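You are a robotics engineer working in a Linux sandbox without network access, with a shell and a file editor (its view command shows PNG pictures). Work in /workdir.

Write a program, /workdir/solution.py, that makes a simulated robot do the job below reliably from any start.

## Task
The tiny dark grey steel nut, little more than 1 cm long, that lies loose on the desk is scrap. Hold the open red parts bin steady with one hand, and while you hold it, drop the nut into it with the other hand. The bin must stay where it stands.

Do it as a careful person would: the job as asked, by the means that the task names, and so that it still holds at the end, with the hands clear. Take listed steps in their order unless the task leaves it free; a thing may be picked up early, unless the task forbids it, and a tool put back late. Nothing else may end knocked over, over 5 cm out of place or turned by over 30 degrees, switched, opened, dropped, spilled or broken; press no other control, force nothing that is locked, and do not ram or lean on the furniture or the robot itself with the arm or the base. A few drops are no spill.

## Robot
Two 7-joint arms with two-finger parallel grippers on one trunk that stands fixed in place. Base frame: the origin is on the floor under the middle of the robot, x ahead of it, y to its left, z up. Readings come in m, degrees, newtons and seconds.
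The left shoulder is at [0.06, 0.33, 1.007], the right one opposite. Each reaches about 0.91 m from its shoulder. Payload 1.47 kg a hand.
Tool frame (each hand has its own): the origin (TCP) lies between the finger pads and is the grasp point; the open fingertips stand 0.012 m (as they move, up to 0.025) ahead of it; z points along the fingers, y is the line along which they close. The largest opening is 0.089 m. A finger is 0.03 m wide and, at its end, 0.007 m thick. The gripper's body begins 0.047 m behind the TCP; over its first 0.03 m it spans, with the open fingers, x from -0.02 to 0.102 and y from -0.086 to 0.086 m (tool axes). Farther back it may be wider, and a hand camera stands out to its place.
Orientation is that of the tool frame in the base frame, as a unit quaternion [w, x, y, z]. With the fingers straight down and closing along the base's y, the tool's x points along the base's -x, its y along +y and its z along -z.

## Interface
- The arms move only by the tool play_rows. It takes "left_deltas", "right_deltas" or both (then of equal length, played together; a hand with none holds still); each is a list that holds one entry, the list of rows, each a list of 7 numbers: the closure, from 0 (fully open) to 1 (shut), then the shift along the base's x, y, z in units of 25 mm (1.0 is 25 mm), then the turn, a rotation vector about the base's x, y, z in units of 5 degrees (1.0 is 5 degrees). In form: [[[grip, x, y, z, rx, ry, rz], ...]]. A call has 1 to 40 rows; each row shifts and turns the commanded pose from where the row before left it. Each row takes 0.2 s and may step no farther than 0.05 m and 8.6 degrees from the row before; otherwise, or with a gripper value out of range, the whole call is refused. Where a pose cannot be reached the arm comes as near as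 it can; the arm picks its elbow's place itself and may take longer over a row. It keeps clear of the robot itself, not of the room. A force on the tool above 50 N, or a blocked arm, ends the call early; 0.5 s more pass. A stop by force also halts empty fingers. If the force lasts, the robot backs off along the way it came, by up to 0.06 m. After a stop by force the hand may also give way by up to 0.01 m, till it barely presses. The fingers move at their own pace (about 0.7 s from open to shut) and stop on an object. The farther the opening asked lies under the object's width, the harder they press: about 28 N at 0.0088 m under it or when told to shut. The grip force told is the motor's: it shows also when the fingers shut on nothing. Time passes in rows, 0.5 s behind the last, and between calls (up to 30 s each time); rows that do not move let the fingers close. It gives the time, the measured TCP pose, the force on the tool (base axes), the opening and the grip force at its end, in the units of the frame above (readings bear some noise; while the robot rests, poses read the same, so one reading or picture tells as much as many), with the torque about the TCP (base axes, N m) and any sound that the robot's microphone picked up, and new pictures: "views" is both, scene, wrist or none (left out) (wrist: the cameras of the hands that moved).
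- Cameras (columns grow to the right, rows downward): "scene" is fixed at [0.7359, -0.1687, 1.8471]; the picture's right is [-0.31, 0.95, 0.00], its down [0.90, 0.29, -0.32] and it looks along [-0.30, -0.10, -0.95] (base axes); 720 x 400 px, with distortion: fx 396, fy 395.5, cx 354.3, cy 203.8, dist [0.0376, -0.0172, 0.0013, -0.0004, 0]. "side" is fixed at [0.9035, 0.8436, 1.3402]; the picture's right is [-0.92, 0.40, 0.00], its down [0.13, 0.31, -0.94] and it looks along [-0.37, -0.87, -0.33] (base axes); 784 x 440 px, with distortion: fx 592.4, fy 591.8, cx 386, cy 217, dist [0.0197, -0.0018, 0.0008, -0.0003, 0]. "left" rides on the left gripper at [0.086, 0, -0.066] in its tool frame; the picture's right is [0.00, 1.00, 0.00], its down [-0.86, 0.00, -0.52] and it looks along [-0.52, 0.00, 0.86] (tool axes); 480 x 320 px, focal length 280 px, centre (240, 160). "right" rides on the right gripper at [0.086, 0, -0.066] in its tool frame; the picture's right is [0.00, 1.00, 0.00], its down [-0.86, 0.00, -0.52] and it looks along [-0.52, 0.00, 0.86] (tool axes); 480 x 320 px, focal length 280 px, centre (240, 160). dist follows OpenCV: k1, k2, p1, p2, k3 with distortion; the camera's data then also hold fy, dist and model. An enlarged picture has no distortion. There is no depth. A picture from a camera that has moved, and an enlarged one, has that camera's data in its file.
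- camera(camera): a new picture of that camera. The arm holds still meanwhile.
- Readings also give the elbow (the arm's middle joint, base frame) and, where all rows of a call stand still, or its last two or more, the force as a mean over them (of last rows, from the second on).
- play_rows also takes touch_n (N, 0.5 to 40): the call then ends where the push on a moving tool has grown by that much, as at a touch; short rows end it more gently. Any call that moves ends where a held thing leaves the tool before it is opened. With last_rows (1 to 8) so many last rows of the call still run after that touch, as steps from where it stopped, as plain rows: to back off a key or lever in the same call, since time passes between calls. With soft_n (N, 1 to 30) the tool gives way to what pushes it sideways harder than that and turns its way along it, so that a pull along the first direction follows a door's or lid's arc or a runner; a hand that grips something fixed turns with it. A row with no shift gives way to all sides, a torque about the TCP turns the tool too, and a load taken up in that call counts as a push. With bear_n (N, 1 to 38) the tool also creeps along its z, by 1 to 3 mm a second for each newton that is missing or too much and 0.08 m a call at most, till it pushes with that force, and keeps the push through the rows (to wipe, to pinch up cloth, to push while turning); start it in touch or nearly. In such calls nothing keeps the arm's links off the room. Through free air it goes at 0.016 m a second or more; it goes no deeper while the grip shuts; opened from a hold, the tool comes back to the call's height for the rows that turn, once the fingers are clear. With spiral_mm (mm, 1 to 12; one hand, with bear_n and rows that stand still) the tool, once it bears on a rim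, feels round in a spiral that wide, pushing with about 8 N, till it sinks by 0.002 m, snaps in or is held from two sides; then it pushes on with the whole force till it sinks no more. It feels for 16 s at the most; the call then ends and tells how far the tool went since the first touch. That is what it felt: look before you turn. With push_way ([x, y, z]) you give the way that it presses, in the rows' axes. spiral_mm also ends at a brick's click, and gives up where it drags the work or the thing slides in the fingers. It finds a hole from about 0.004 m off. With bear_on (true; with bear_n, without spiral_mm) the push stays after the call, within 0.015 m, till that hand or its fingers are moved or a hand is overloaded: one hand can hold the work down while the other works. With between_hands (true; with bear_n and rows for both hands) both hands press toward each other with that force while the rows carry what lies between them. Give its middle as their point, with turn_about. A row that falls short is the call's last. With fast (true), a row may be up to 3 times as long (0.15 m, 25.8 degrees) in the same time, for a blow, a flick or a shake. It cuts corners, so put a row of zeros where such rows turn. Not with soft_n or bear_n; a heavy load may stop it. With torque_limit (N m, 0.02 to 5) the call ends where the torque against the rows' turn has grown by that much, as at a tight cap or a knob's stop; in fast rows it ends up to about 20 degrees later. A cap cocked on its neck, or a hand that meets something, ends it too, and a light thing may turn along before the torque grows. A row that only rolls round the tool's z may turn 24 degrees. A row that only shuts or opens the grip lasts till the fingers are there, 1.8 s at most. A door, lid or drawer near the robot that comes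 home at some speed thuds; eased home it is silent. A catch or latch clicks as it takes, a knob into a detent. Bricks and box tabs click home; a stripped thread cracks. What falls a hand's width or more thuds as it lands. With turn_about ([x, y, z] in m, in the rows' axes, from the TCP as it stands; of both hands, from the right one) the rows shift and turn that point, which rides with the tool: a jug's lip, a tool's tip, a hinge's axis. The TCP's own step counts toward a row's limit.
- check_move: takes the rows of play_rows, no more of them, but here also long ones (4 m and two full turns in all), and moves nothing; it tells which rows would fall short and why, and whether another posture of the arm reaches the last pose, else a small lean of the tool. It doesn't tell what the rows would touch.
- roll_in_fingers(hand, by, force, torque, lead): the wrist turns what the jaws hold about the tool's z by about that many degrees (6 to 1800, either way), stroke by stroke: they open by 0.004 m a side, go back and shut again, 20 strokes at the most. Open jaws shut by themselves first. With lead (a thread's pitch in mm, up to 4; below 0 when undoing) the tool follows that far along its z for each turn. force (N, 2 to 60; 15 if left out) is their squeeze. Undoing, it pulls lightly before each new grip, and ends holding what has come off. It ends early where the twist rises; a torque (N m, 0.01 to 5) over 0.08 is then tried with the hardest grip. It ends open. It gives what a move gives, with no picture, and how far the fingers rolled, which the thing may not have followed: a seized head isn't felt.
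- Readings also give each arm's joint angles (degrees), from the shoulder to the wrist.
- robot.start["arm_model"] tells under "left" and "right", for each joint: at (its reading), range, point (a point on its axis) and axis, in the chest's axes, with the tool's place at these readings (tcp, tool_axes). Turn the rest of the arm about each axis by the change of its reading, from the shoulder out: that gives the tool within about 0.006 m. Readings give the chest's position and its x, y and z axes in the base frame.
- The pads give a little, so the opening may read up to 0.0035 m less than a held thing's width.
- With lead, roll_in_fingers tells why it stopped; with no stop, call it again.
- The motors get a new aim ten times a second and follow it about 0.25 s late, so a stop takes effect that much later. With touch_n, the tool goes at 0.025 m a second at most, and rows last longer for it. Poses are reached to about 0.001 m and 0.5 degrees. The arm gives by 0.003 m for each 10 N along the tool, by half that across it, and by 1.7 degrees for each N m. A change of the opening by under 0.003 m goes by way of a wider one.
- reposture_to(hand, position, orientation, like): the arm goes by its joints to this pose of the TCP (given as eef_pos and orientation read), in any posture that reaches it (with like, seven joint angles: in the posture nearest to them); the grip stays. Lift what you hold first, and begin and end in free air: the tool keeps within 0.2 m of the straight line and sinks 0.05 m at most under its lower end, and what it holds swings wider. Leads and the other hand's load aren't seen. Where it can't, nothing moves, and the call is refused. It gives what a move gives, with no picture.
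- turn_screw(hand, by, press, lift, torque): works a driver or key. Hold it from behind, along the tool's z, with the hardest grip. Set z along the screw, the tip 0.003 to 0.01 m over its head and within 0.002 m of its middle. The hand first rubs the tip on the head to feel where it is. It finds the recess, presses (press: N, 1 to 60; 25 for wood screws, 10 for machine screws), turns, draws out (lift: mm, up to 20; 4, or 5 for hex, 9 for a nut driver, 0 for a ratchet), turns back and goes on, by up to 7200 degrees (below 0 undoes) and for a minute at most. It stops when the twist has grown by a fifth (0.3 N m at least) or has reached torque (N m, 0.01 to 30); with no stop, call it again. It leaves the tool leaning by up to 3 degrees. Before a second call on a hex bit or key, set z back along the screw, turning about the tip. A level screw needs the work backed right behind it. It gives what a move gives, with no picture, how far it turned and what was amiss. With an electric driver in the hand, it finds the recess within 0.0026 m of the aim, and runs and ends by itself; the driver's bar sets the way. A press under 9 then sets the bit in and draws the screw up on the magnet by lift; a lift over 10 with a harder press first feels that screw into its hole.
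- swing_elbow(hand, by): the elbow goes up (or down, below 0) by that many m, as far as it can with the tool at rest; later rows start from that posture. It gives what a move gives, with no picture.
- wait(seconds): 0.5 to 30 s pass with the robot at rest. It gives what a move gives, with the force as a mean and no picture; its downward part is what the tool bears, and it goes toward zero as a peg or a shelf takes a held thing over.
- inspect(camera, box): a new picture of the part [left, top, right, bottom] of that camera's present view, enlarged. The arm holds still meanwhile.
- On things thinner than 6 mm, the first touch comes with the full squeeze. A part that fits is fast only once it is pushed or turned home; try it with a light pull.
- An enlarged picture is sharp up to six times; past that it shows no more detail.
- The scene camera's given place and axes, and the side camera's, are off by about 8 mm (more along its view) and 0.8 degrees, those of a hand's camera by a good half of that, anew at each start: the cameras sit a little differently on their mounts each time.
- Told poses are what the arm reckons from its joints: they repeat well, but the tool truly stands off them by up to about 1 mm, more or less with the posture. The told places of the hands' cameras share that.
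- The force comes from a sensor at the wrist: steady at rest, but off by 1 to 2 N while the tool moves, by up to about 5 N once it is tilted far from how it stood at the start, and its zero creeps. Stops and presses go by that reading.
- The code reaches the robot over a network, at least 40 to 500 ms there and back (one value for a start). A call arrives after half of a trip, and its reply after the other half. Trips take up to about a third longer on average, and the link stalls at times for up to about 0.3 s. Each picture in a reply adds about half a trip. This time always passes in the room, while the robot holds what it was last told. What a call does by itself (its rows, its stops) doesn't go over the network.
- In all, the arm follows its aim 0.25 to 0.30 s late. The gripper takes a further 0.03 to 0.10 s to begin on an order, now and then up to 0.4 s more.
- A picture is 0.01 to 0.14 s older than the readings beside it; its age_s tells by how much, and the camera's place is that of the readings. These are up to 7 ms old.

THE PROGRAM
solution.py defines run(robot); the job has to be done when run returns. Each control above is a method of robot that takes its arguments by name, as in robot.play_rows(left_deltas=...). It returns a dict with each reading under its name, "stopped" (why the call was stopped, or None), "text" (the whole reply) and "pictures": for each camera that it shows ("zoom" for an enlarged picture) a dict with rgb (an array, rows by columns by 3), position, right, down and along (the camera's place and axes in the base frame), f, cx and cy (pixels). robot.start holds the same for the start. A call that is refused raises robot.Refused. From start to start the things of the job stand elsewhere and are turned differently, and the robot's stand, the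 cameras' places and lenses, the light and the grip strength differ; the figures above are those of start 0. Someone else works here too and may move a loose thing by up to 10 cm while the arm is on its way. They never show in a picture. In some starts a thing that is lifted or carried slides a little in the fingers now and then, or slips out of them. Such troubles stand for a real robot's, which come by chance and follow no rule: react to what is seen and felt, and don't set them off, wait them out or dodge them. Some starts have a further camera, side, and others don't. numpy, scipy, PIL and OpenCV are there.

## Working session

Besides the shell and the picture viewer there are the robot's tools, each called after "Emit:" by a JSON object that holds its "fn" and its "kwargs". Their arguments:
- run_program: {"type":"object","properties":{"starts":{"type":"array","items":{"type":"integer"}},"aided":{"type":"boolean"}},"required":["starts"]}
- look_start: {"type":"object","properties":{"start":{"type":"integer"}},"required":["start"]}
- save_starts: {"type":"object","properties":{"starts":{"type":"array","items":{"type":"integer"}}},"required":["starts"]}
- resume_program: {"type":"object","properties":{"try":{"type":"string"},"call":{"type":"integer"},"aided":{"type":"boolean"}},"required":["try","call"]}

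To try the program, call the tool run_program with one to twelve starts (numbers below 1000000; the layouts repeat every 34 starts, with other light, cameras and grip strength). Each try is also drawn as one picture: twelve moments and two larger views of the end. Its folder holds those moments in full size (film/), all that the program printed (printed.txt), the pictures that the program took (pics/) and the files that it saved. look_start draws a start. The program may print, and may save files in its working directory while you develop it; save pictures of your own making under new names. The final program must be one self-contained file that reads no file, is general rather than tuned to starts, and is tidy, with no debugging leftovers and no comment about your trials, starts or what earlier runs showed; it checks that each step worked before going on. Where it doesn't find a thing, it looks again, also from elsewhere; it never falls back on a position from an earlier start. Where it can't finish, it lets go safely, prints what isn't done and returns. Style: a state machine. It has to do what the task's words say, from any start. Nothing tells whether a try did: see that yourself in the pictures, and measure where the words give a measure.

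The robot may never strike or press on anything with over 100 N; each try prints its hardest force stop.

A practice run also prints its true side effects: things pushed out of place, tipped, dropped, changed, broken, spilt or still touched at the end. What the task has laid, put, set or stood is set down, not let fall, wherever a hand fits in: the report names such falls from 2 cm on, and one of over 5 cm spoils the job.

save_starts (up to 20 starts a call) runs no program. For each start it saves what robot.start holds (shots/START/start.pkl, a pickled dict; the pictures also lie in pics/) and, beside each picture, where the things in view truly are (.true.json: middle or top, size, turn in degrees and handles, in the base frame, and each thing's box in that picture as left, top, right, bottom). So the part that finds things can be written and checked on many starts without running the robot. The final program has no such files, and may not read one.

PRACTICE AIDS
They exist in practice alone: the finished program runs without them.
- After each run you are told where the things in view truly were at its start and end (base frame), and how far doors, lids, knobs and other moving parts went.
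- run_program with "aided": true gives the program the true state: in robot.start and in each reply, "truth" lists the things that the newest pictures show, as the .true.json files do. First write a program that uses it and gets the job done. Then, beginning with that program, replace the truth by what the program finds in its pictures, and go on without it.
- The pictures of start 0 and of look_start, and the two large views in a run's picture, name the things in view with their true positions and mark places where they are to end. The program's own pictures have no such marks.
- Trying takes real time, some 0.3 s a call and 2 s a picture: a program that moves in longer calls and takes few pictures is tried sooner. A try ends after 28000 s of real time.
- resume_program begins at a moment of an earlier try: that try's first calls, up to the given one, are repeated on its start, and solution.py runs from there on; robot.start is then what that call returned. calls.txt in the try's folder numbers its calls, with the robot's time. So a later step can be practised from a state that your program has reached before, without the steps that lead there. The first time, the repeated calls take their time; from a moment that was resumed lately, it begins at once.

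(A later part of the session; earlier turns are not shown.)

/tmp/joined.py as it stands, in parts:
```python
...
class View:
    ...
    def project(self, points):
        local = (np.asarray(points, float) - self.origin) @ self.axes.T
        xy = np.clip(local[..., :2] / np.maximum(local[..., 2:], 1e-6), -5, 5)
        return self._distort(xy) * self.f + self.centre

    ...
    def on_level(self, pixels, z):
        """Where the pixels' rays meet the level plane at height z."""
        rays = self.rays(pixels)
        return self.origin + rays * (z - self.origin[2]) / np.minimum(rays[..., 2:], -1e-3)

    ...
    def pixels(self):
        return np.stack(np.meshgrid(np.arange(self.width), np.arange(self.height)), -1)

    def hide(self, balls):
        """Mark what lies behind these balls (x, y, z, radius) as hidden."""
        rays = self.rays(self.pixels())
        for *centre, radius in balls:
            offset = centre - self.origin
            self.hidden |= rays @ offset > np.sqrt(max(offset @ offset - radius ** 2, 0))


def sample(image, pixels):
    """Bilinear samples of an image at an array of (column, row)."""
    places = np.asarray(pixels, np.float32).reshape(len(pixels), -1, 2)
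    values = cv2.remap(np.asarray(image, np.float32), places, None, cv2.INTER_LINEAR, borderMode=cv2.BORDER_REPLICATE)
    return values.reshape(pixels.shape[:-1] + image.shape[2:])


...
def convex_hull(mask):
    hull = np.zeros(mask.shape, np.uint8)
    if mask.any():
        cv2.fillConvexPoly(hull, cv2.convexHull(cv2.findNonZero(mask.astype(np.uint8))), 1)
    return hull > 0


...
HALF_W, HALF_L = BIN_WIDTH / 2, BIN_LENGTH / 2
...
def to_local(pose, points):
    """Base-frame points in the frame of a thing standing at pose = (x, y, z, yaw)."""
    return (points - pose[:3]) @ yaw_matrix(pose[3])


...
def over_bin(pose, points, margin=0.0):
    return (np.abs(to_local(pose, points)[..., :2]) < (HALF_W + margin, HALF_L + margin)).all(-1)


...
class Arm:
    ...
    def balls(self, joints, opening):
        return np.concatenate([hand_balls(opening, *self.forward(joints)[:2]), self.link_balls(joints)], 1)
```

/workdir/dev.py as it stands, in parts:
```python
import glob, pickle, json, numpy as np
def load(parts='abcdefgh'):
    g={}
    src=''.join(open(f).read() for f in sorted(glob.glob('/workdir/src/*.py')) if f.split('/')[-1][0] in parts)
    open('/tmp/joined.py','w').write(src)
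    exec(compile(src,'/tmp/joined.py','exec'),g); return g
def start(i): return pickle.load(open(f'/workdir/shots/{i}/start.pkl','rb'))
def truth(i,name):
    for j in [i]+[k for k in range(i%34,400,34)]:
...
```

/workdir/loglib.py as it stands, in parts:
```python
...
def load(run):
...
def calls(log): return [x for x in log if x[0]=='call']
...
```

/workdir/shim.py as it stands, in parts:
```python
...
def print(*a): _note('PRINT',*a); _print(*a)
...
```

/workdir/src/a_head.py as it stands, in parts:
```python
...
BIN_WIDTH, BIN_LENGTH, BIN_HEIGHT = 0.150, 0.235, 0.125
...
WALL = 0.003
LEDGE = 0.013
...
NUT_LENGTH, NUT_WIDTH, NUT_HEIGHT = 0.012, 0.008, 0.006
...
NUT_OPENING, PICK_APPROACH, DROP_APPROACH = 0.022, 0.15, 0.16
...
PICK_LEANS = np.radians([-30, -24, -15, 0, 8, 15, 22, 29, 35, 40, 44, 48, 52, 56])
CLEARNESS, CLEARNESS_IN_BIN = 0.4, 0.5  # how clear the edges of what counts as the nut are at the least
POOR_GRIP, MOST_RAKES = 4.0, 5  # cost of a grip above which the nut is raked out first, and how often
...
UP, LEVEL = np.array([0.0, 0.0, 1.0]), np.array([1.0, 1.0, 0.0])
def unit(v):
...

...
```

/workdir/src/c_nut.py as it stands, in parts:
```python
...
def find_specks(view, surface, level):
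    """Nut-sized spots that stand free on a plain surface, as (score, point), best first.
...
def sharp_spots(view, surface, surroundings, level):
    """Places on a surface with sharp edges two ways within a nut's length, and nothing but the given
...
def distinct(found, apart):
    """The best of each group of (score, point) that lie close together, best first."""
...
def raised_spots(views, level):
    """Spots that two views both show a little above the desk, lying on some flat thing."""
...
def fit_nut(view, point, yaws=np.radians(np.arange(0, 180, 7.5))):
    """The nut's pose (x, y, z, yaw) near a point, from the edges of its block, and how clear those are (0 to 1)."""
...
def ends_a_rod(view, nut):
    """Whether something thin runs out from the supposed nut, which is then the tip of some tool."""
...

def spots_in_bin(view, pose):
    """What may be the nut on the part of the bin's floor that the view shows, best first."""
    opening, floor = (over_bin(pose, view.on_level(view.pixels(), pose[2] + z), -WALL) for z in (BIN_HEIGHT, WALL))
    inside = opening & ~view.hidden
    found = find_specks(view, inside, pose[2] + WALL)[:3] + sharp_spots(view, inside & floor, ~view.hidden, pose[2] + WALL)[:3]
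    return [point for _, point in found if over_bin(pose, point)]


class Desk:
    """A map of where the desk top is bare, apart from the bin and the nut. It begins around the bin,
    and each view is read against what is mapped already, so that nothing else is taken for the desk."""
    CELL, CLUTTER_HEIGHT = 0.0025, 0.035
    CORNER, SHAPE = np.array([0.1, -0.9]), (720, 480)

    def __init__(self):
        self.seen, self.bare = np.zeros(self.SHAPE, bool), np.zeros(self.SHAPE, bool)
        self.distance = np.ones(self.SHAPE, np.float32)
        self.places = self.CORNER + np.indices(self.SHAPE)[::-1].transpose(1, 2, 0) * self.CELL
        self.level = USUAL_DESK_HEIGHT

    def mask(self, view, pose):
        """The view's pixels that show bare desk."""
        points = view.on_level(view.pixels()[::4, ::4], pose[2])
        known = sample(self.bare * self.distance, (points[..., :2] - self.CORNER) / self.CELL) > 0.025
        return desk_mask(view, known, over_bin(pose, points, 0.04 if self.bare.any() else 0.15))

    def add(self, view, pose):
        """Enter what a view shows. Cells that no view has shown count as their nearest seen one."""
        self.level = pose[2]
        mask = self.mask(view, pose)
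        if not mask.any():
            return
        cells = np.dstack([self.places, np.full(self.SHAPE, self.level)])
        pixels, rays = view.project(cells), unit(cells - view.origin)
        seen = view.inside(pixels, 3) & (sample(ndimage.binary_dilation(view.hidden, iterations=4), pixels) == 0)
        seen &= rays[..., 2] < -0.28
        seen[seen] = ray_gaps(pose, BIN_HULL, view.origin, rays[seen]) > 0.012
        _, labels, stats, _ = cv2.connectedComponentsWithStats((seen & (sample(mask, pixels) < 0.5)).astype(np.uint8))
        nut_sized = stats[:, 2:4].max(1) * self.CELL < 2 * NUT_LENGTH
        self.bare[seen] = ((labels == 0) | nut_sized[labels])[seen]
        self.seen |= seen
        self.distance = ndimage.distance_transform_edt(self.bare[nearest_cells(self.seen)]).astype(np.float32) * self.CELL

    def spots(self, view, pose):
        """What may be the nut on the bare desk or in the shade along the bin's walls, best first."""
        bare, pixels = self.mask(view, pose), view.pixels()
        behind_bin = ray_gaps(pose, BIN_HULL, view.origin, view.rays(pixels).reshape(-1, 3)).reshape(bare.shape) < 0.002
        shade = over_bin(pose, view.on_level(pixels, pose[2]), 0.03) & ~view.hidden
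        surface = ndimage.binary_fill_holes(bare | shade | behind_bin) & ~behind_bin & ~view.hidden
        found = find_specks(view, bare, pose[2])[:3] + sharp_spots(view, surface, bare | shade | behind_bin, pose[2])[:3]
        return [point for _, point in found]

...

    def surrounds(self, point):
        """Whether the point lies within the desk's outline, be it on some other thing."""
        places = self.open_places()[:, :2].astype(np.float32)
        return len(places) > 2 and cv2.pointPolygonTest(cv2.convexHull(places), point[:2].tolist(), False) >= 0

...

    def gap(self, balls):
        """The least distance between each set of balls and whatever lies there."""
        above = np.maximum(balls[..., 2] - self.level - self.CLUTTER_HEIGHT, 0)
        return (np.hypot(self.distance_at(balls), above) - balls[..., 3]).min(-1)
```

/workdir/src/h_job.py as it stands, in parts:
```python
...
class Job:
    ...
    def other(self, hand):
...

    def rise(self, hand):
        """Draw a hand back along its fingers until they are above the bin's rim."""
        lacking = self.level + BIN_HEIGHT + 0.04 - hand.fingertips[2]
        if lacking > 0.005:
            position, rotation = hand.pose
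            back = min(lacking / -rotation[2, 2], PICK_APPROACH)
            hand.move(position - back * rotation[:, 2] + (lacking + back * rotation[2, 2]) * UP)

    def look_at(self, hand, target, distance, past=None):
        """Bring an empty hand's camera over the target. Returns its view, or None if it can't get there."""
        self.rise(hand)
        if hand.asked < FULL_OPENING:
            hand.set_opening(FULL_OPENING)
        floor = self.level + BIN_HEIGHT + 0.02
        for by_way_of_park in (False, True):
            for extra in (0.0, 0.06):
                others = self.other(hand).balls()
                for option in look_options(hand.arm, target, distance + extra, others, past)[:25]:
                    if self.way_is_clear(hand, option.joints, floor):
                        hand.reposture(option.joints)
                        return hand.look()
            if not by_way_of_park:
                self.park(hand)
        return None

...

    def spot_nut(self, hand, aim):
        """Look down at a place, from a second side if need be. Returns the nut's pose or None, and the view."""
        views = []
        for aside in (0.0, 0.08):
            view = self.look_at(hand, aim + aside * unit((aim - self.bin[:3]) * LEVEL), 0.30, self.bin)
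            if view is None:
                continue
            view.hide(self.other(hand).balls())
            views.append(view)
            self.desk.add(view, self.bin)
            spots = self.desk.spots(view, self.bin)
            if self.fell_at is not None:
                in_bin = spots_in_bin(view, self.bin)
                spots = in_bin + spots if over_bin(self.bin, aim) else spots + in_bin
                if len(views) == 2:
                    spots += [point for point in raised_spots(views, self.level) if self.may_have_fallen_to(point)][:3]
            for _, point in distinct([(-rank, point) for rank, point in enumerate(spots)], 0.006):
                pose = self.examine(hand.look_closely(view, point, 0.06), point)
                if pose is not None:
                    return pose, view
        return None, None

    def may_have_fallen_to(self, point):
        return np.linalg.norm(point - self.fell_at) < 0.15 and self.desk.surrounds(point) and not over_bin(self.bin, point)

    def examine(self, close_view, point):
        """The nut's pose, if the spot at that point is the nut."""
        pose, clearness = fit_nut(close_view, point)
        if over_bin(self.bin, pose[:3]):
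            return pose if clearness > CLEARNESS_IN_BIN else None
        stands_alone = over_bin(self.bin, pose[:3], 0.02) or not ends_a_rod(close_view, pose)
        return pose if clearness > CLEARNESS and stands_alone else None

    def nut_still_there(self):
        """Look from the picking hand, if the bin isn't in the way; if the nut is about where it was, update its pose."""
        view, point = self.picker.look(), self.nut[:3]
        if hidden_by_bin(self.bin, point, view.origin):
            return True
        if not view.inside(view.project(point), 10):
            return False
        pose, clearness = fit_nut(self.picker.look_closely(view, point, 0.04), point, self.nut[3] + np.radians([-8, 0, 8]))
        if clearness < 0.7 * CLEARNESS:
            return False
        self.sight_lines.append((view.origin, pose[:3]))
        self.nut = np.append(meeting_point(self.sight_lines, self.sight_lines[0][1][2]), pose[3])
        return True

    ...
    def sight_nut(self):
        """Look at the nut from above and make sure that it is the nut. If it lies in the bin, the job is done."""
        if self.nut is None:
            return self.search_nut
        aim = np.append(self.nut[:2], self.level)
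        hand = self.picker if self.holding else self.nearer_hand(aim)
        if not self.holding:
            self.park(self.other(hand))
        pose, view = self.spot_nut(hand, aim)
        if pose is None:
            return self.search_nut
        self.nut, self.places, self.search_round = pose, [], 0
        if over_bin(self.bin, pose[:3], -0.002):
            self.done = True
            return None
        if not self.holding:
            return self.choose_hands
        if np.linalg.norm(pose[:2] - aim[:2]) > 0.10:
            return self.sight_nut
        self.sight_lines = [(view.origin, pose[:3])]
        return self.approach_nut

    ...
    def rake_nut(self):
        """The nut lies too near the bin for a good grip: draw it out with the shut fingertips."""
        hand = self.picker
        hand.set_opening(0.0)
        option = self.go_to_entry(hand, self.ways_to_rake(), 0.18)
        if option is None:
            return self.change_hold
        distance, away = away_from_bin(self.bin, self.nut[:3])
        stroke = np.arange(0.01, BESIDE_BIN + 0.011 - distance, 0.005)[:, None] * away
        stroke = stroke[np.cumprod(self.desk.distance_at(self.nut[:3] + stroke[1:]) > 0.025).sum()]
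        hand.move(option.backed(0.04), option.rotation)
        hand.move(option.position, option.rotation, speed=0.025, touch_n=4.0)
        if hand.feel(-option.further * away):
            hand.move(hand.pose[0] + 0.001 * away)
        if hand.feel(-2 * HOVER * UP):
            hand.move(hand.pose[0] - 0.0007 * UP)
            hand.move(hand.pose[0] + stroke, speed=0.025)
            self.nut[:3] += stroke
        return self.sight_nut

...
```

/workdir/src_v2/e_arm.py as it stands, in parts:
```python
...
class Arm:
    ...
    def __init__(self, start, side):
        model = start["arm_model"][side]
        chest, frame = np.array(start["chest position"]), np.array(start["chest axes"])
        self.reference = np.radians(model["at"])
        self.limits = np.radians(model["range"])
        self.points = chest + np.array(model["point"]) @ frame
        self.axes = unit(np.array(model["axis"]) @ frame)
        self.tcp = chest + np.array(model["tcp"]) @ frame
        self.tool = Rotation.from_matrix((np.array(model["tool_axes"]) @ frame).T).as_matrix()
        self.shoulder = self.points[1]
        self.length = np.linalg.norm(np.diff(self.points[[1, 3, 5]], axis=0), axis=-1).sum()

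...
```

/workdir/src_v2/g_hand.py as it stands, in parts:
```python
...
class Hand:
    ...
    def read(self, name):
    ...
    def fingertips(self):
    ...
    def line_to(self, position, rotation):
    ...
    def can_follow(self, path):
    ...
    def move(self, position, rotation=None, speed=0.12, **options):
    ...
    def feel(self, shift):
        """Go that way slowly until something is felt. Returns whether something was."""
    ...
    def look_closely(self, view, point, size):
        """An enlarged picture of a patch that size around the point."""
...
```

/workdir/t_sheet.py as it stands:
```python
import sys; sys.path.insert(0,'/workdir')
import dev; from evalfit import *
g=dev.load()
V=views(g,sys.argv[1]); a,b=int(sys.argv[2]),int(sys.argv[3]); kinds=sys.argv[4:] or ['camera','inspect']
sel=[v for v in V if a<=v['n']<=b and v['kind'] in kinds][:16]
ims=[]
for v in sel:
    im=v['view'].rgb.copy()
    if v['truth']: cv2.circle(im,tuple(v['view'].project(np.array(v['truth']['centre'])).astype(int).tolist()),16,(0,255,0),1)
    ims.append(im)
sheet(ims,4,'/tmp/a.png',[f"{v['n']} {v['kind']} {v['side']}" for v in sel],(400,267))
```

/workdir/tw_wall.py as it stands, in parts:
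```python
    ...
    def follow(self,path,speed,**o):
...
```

```bash
cd /workdir; python3 rep.py 10 | cut -c1-600; python3 t_calls.py 010_start14 44 54 | cut -c1-200; python3 - <<'E'
from loglib import *
st,log=load('010_start14'); C=calls(log)
for c in C[50:56]:
    print(c[1],c[3].get('right_joint angles'),c[3]['text'][:330].replace('\n',' | '))
print(st['arm_model']['right']['range'])
E
python3 t_sheet.py 010_start20 36 60
```

```text
010_start14 t=130 sv ch sb hb[l 1mm z-1 -0d] sn(0.98/1/1) an(1.00/1/1)(1.00/0/1) gn[l0 o7.9] cn REC LOST sn(0.85/1/0) an RAKE !touch sn REC REC REC REC REC REC REC REC REC REC REC REC REC F
010_start20 t=104 sv ch sb hb[l 1mm z-1 -0d] sn(0.97/2/1) an(0.89/1/0)(0.92/1/3) gn[l15 o8.0] cn REC LOST sn(0.39/1085/30T90)(0.46/1074/49T90) sn(0.14/1146/76T90)(0.16/1107/76T90)(0.09/1154/76T90)(0.59/1108/41T90) F
010_start24 t=196 sv ch sb hb[l 2mm z-1 -0d] sn(0.93/2/1) an(0.80/3/0)(0.52/3/1) gn[l0 o8.1] cn REC LOST sn(0.90/1/1) an RAKE !touch !touch sn(0.90/1/1) an(0.72/1/1)(0.84/1/0) gn[l0 o8.1] cn dn sn(0.77/1/0) F
010_start25 t=245 sv ch sb hb[l 2mm z-1 -1d] sn(0.95/1/0) an(0.46/1/0)(0.50/0/2) gn[l0 o8.1] cn REC LOST sn(0.78/1/0) an RAKE !touch sn(0.33/4/87)(0.33/169/70)(0.24/76/84)(0.24/35/76)(0.15/101/4)(0.33/102/4)(0.87/1/1) an RAKE !touch sn(0.80/1/1) an(0.88/0/0)(0.88/1/1) gn[l0 o12.0] cn dn sn(0.91/2/1) F
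010_start26 t=201 sv ch sb hb[l 6mm z-0 -0d] sn(0.99/0/0) an(0.74/1/2)(0.86/1/2) gn[l0 o8.0] cn REC LOST sn(0.04/72/55)(0.60/1/1) an RAKE !touch sn(0.66/1/0) an(0.94/1/2)(0.81/0/2) gn[l0 o12.0] cn dn sn(0.95/0/2) F
010_start27 t=254 sv ch sb hb[l 6mm z-1 1d] sn(1.00/2/1) an(0.46/1/2)(0.66/1/2) gn[l0 o8.1] cn REC LOST sn(0.74/1/0) an RAKE !touch sn(0.45/3/0) an RAKE !touch sn(0.80/1/3) an(0.95/2/0)(0.68/4/5) gn REC LOST sn(0.98/1/0) an(0.95/2/0)(0.69/2/4) gn[l0 o11.9] cn LOST sn(0.08/161/10)(0.23/160/82)(0.86/1/1) F
44 check_move None (10, [80.2, -37.1, -42.8]) None None None  [[0.644, -0.15, 0.753]]
45 play_rows 89.5 (17, [80.2, -37.1, -42.8]) [0.6928, -0.2487, 0.9057] [-1.4, 1.2, 1.1] 0.0  [[0.644, -0.15, 0.753]]
       option 19 3.9174
46 play_rows 92.0 (9, [-29.7, 60.9, -87.0]) [0.6632, -0.1877, 0.819] [-1.4, 1.1, 1.2] 0.0  [[0.644, -0.15, 0.753]]
47 play_rows 94.9 (11, [-10.8, 22.1, -31.8]) [0.652, -0.1652, 0.7872] [-1.4, 1.2, 1.3] 0.0  [[0.644, -0.15, 0.753]]
48 play_rows 97.7 (11, [-4.3, 9.0, 0.0]) [0.6481, -0.1572, 0.7873] [0.6, -1.1, 0.6] 0.0  [[0.644, -0.15, 0.753]]
49 play_rows 99.2 (28, [0.0, 0.0, -30.0]) [0.6478, -0.1574, 0.7853] [-0.1, -0.9, 0.0] 0.0 stopped in row 4 (right hand): the force on the tool changed [[0.644, -0.15, 0.753]]
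50 play_rows 100.5 (3, [0.0, 0.0, -0.7]) [0.6479, -0.1572, 0.7858] [-0.3, -0.7, 0.1] 0.0  [[0.644, -0.15, 0.753]]
51 play_rows 105.3 (21, [26.1, -54.0, 0.0]) [0.6738, -0.2099, 0.7852] [-1.3, 1.0, 1.0] 0.0  [[0.644, -0.15, 0.753]]
    >> sight_nut t=105.3 call=52
52 play_rows 107.7 (13, [39.8, -83.5, 147.7]) [0.7013, -0.2742, 0.8957] [-1.4, 0.8, 0.9] 0.0  [[0.644, -0.15, 0.753]]
    PRINT sight_nut: the right hand fell short by 0.044 m
    >> recover t=107.7 call=53
53 play_rows 108.6 (5, [12.6, -26.2, 37.2]) [0.7011, -0.2749, 0.8987] [-1.4, 1.3, 1.3] 0.0  [[0.644, -0.15, 0.753]]
    PRINT recover: the right hand fell short by 0.045 m
    >> recover t=108.6 call=54
54 play_rows 109.5 (5, [11.5, -24.1, 34.2]) [0.7009, -0.2767, 0.9016] [-1.3, 1.3, 1.5] 0.0  [[0.644, -0.15, 0.753]]
    PRINT recover: the right hand fell short by 0.040 m
    >> recover t=109.5 call=55
play_rows [-3.5, 52.1, 11.8, 75.1, 27.7, 70.3, -34.2] clock: 100.5 | left_eef_pos: [0.4921, -0.0057, 0.8742] | left_orientation: [0.185, 0.52, 0.827, -0.106] | left_wrist_force: [-0.1, 1.7, 0.4] | left_mean force: [-0.2, 1.7, 0.34] | left_ft_torque: [0.07, 0.15, -0.02] | left_opening: 0.0029 | left_finger_force: 26.0 | left_joint angles: [30.6, 10.6, 6.3, 128.5, 26.8, 20.5, 128.8] | left_elbow: [0.1
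play_rows [-6.9, 58.2, 10.6, 63.7, 25.6, 77.6, -35.4] clock: 105.3 | left_eef_pos: [0.4923, -0.006, 0.8742] | left_orientation: [0.185, 0.52, 0.827, -0.106] | left_wrist_force: [1.0, 0.0, 0.3] | left_mean force: [0.82, -0.03, 0.41] | left_ft_torque: [0.03, 0.11, -0.08] | left_opening: 0.0029 | left_finger_force: 25.3 | left_joint angles: [30.6, 10.7, 6.4, 128.4, 26.8, 20.5, 128.7] | left_elbow: [0.1
play_rows [-13.1, 69.8, 25.3, 26.6, 10.3, 103.3, -24.7] clock: 107.7 | left_eef_pos: [0.4923, -0.0062, 0.8742] | left_orientation: [0.185, 0.52, 0.827, -0.106] | left_wrist_force: [1.1, -0.2, 0.4] | left_ft_torque: [-0.13, 0.0, -0.03] | left_opening: 0.0029 | left_finger_force: 25.3 | left_joint angles: [30.6, 10.7, 6.3, 128.4, 26.7, 20.5, 128.8] | left_elbow: [0.1479, 0.271, 1.2849] | right_eef_pos: 
play_rows [-13.3, 69.4, 25.4, 26.9, 10.3, 103.4, -24.8] clock: 108.6 | left_eef_pos: [0.4923, -0.006, 0.8742] | left_orientation: [0.185, 0.52, 0.827, -0.106] | left_wrist_force: [0.5, 0.0, 1.0] | left_ft_torque: [0.22, 0.16, -0.01] | left_opening: 0.0029 | left_finger_force: 25.2 | left_joint angles: [30.6, 10.7, 6.4, 128.4, 26.8, 20.5, 128.7] | left_elbow: [0.1479, 0.271, 1.2849] | right_eef_pos: [0
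play_rows [-13.1, 70.8, 26.7, 24.0, 9.0, 104.9, -24.3] clock: 109.5 | left_eef_pos: [0.4923, -0.006, 0.8742] | left_orientation: [0.185, 0.52, 0.827, -0.106] | left_wrist_force: [0.8, 0.1, 0.1] | left_ft_torque: [-0.15, 0.01, -0.05] | left_opening: 0.0029 | left_finger_force: 25.3 | left_joint angles: [30.6, 10.7, 6.3, 128.4, 26.8, 20.5, 128.8] | left_elbow: [0.1479, 0.271, 1.2849] | right_eef_pos: [
play_rows [-12.7, 71.6, 26.7, 22.1, 8.9, 105.7, -24.1] clock: 110.3 | left_eef_pos: [0.4923, -0.0061, 0.8742] | left_orientation: [0.186, 0.52, 0.827, -0.106] | left_wrist_force: [0.5, 0.1, 0.2] | left_ft_torque: [-0.06, 0.05, -0.07] | left_opening: 0.0029 | left_finger_force: 25.3 | left_joint angles: [30.6, 10.7, 6.4, 128.4, 26.8, 20.5, 128.7] | left_elbow: [0.1479, 0.271, 1.2849] | right_eef_pos: 
[[-175.0, 175.0], [-116.0, 118.0], [-175.0, 175.0], [-3.0, 181.0], [-175.0, 175.0], [-95.0, 178.0], [-175.0, 175.0]]
```

View /tmp/a.png

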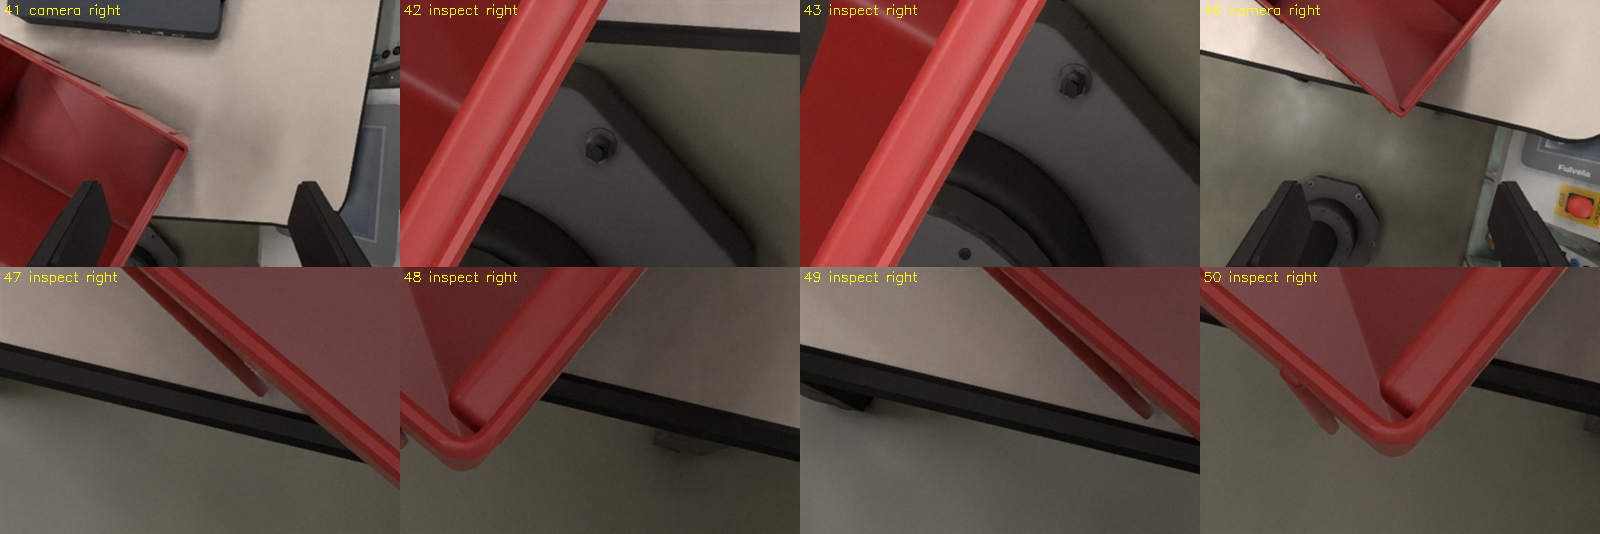

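```bash
cd /workdir && python3 - <<'E'
p='src/c_nut.py'; s=open(p).read()
a=s.index("def spots_in_bin"); b=s.index("class Desk")
s=s[:a]+'''def shows_floor(view, pose, pixels):
    """Whether those pixels look at the bin's floor, well past its rim and the ledge along its back wall."""
    rim, floor = (view.on_level(pixels, pose[2] + height) for height in (BIN_HEIGHT, WALL))
    return over_bin(pose, rim, -2 * WALL) & (to_local(pose, rim)[..., 1] < HALF_L - LEDGE - WALL) & over_bin(pose, floor, -WALL)


def spots_in_bin(view, pose):
    """What may be the nut on the part of the bin's floor that the view shows, best first."""
    inside = over_bin(pose, view.on_level(view.pixels(), pose[2] + BIN_HEIGHT), -WALL) & ~view.hidden
    floor, level = shows_floor(view, pose, view.pixels()) & inside, pose[2] + WALL
    found = [[point for _, point in spots if shows_floor(view, pose, view.project(point))][:3]
             for spots in (find_specks(view, inside, level), sharp_spots(view, floor, ~view.hidden, level))]
    return found[0] + found[1]


'''+s[b:]
s=s.replace('''        self.seen, self.bare = np.zeros(self.SHAPE, bool), np.zeros(self.SHAPE, bool)
''','''        self.seen, self.bare, self.outline = np.zeros((3, *self.SHAPE), bool)
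''')
s=s.replace('''        _, labels, stats, _ = cv2.connectedComponentsWithStats((seen & (sample(mask, pixels) < 0.5)).astype(np.uint8))
        nut_sized = stats[:, 2:4].max(1) * self.CELL < 2 * NUT_LENGTH
        self.bare[seen] = ((labels == 0) | nut_sized[labels])[seen]
''','''        self.bare[seen] = (sample(mask, pixels) > 0.5)[seen]
        self.outline = convex_hull(self.bare)
        _, labels, stats, _ = cv2.connectedComponentsWithStats((seen & ~self.bare).astype(np.uint8))
        self.bare |= (stats[:, 2:4].max(1) * self.CELL < 2 * NUT_LENGTH)[labels] & self.outline
''')
s=s.replace('''        shade = over_bin(pose, view.on_level(pixels, pose[2]), 0.03) & ~view.hidden
''','''        points = view.on_level(pixels, pose[2])
        shade = over_bin(pose, points, 0.03) & self.surrounds(points) & ~view.hidden
''')
a=s.index("    def surrounds("); b=s.index("    def gap(self")
s=s[:a]+'''    def read(self, layer, points):
        return sample(layer, (np.atleast_2d(points)[..., :2] - self.CORNER) / self.CELL)

    def surrounds(self, points):
        """Whether the points lie within the desk's outline, be it on some other thing."""
        return self.read(self.outline, points) > 0.5

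    def distance_at(self, points):
        return self.read(self.distance, points)

'''+s[b:]
s=s.replace("known = sample(self.bare * self.distance, (points[..., :2] - self.CORNER) / self.CELL) > 0.025","known = self.read(self.bare * self.distance, points) > 0.025")
open(p,'w').write(s)

p='src/a_head.py'; s=open(p).read()
s=s.replace("CLEARNESS, CLEARNESS_IN_BIN = 0.4, 0.5  # how clear the edges of what counts as the nut are at the least","SURELY_NUT, LIKELY_NUT = 0.6, 0.4  # how clearly a spot has to show the nut's edges")
open(p,'w').write(s)

p='src/h_job.py'; s=open(p).read()
a=s.index("    def spot_nut("); b=s.index("    def nut_still_there")
s=s[:a]+'''    def spot_nut(self, hand, aim):
        """Look down at a place, from a second side if need be. Returns the nut's pose or None, and the view."""
        views, best, to_beat = [], (None, None), LIKELY_NUT
        for aside in (0.0, 0.08):
            view = self.look_at(hand, aim + aside * unit((aim - self.bin[:3]) * LEVEL), 0.30, self.bin)
            if view is None:
                continue
            view.hide(self.other(hand).balls())
            views.append(view)
            self.desk.add(view, self.bin)
            for point in self.spots_in(views, aim):
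                close_view = hand.look_closely(view, point, 0.06)
                pose, clearness = fit_nut(close_view, point)
                if clearness > to_beat and self.may_be_nut(close_view, pose, clearness):
                    best, to_beat = (pose, view), clearness
                    if clearness > SURELY_NUT:
                        return best
        return best

    def spots_in(self, views, aim):
        """What is worth a closer look in the last of these views."""
        spots = self.desk.spots(views[-1], self.bin)
        if self.fell_at is not None:
            in_bin = spots_in_bin(views[-1], self.bin)
            spots = in_bin + spots if over_bin(self.bin, aim) else spots + in_bin
            if len(views) == 2:
                spots += [point for point in raised_spots(views, self.level) if np.linalg.norm(point - self.fell_at) < 0.15
                          and self.desk.surrounds(point) and not over_bin(self.bin, point, 0.005)][:3]
        return [point for _, point in distinct([(-rank, point) for rank, point in enumerate(spots)], 0.006)]

    def may_be_nut(self, view, pose, clearness):
        """Rule out the bin's own corners and the tips of tools."""
        if over_bin(self.bin, pose[:3]):
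            return clearness > SURELY_NUT and shows_floor(view, self.bin, view.project(pose[:3]))
        return over_bin(self.bin, pose[:3], 0.02) or not ends_a_rod(view, pose)

'''+s[b:]
s=s.replace("0.7 * CLEARNESS","0.7 * LIKELY_NUT")
s=s.replace("if over_bin(self.bin, pose[:3], -0.002):","if over_bin(self.bin, pose[:3]):")
a=s.index("    def rise("); b=s.index("    def look_at(")
s=s[:a]+'''    def rise(self, hand):
        """Lift a hand until its fingers are above the bin's rim: back along
        them, or straight up where the arm is too short for that."""
        lacking = self.level + BIN_HEIGHT + 0.04 - hand.fingertips[2]
        if lacking > 0.005:
            position, rotation = hand.pose
            back = min(lacking / -rotation[2, 2], PICK_APPROACH) * rotation[:, 2] * LEVEL
            for share in (1.0, 0.5, 0.0):
                path = hand.line_to(position + lacking * UP - share * back, rotation)
                if np.linalg.norm(back) < 0.02 or hand.can_follow(path):
                    break
            hand.follow(path, 0.12)

'''+s[b:]
s=s.replace('''        if hand.feel(-option.further * away):
            hand.move(hand.pose[0] + 0.001 * away)
''','''        if option.further > 0.001:
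            hand.feel(-option.further * away)
            hand.move(hand.pose[0] + 0.001 * away)
''')
open(p,'w').write(s)
E
./build.sh dbg tw_wall.py; OMP_NUM_THREADS=1 python3 t_hand.py 008 009_start1 009_start2[13] 010 | cut -c1-200; python3 - <<'E'
# in-bin false fits over all logs
import glob,os,dev
from evalfit import *
g=dev.load('abcde')
for d in sorted(glob.glob('runs/0[01][0789]*')):
    run=os.path.basename(d); st,log=load(run); n=-1; fits={}
    B=[x[2]['bin'] for x in log if x[0]=='state' and x[1]=='hold_bin'][0]
    for x in log:
        if x[0]=='call': n+=1
        if x[0]=='fit': fits[n]=x[2]
    for V in views(g,run):
        if V['kind']=='inspect' and g['over_bin'](B,fits[V['n']][0][:3]):
            p,c=fits[V['n']]; T=V['truth']; true=T is not None and np.linalg.norm(p[:2]-T['centre'][:2])<.008
            fl=g['shows_floor'](V['view'],B,V['view'].project(p[:3]))
            if true and (c<.7 or not fl) or not true and c>.28: print(run,V['n'],'true' if true else 'FALSE',round(c,2),fl)
E
```

```text
1700 solution.py
008_start4:105 IN d=0.000 all=[] sharp=[]
008_start4:108 IN d=0.000 all=[] sharp=[]
008_start4:127 IN d=0.000 all=[216, 109, 221, 196] sharp=[(30.1, 109), (29.2, 221), (26.2, 196)]
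009_start11:77 IN d=0.000 all=[85, 151, 4, 81] sharp=[(34.6, 151), (33.5, 4), (32.4, 81), (28.3, 182)]
009_start11:84 IN d=0.000 all=[138, 179, 85, 2, 151, 82] sharp=[(38.7, 2), (36.5, 151), (33.3, 82), (26.6, 181)]
009_start14:264  d=0.003 all=[5, 40] sharp=[(42.2, 5), (4.3, 40)]
010_start26:41  d=0.008 all=[69, 0] sharp=[(55.5, 0)]
false cands/view 1.632
true with rod [('009_start23', 43), ('010_start25', 42)]
008_start4 128 true 0.35 True
009_start12 84 true 0.7 True
009_start14 57 FALSE 0.31 False
009_start20 313 FALSE 0.29 True
010_start20 50 FALSE 0.59 False
010_start25 62 FALSE 0.33 False
```

```bash
cd /workdir && ls && cat build.sh && wc -l src/*.py solution.py && cat tw_wall.py
```

```text
build.sh
dev.py
evalfit.py
layouts.json
loglib.py
pics
rep.py
runs
shim.py
shots
solution.py
src
src_v1
src_v2
start0
t_bin.py
t_calls.py
t_carry.py
t_fit.py
t_hand.py
t_rake.py
t_sheet.py
t_speck.py
tw_wall.py
#!/bin/bash
cd /workdir; cat src/*.py > solution.py
[ -n "$1" ] && cat shim.py >> solution.py
[ -n "$2" ] && cat $2 >> solution.py
python3 -c "import solution"; wc -l solution.py
    59 src/a_head.py
   232 src/b_vision.py
   266 src/c_nut.py
    92 src/d_camera.py
   150 src/e_arm.py
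   198 src/f_plan.py
   149 src/g_hand.py
   493 src/h_job.py
  1700 solution.py
  3339 total
def _tweak(job):
    rng=np.random.default_rng(int(abs(job.robot.start['left_eef_pos'][0])*1e4)+7)
    d=rng.uniform(0.003,0.018); hand_follow=Hand.follow; st={'done':False}
    def follow(self,path,speed,**o):
        if job.carrying and self is job.picker and not st['done']:
            sh=np.linspace(0,1,1000); P,R=path(sh); dist=away_from_bin(job.bin,P+tip_ahead(.008)*R[...,2])[0]
            if dist.min()<d and dist[0]>d:
                k=sh[np.argmax(dist<d)]; st['done']=True
                hand_follow(self,lambda s:path(s*k),speed)
                self.set_opening(0.016); self.set_opening(0.0); raise Halted(f'let go at d={d:.4f}')
        hand_follow(self,path,speed,**o)
    Hand.follow=follow
```

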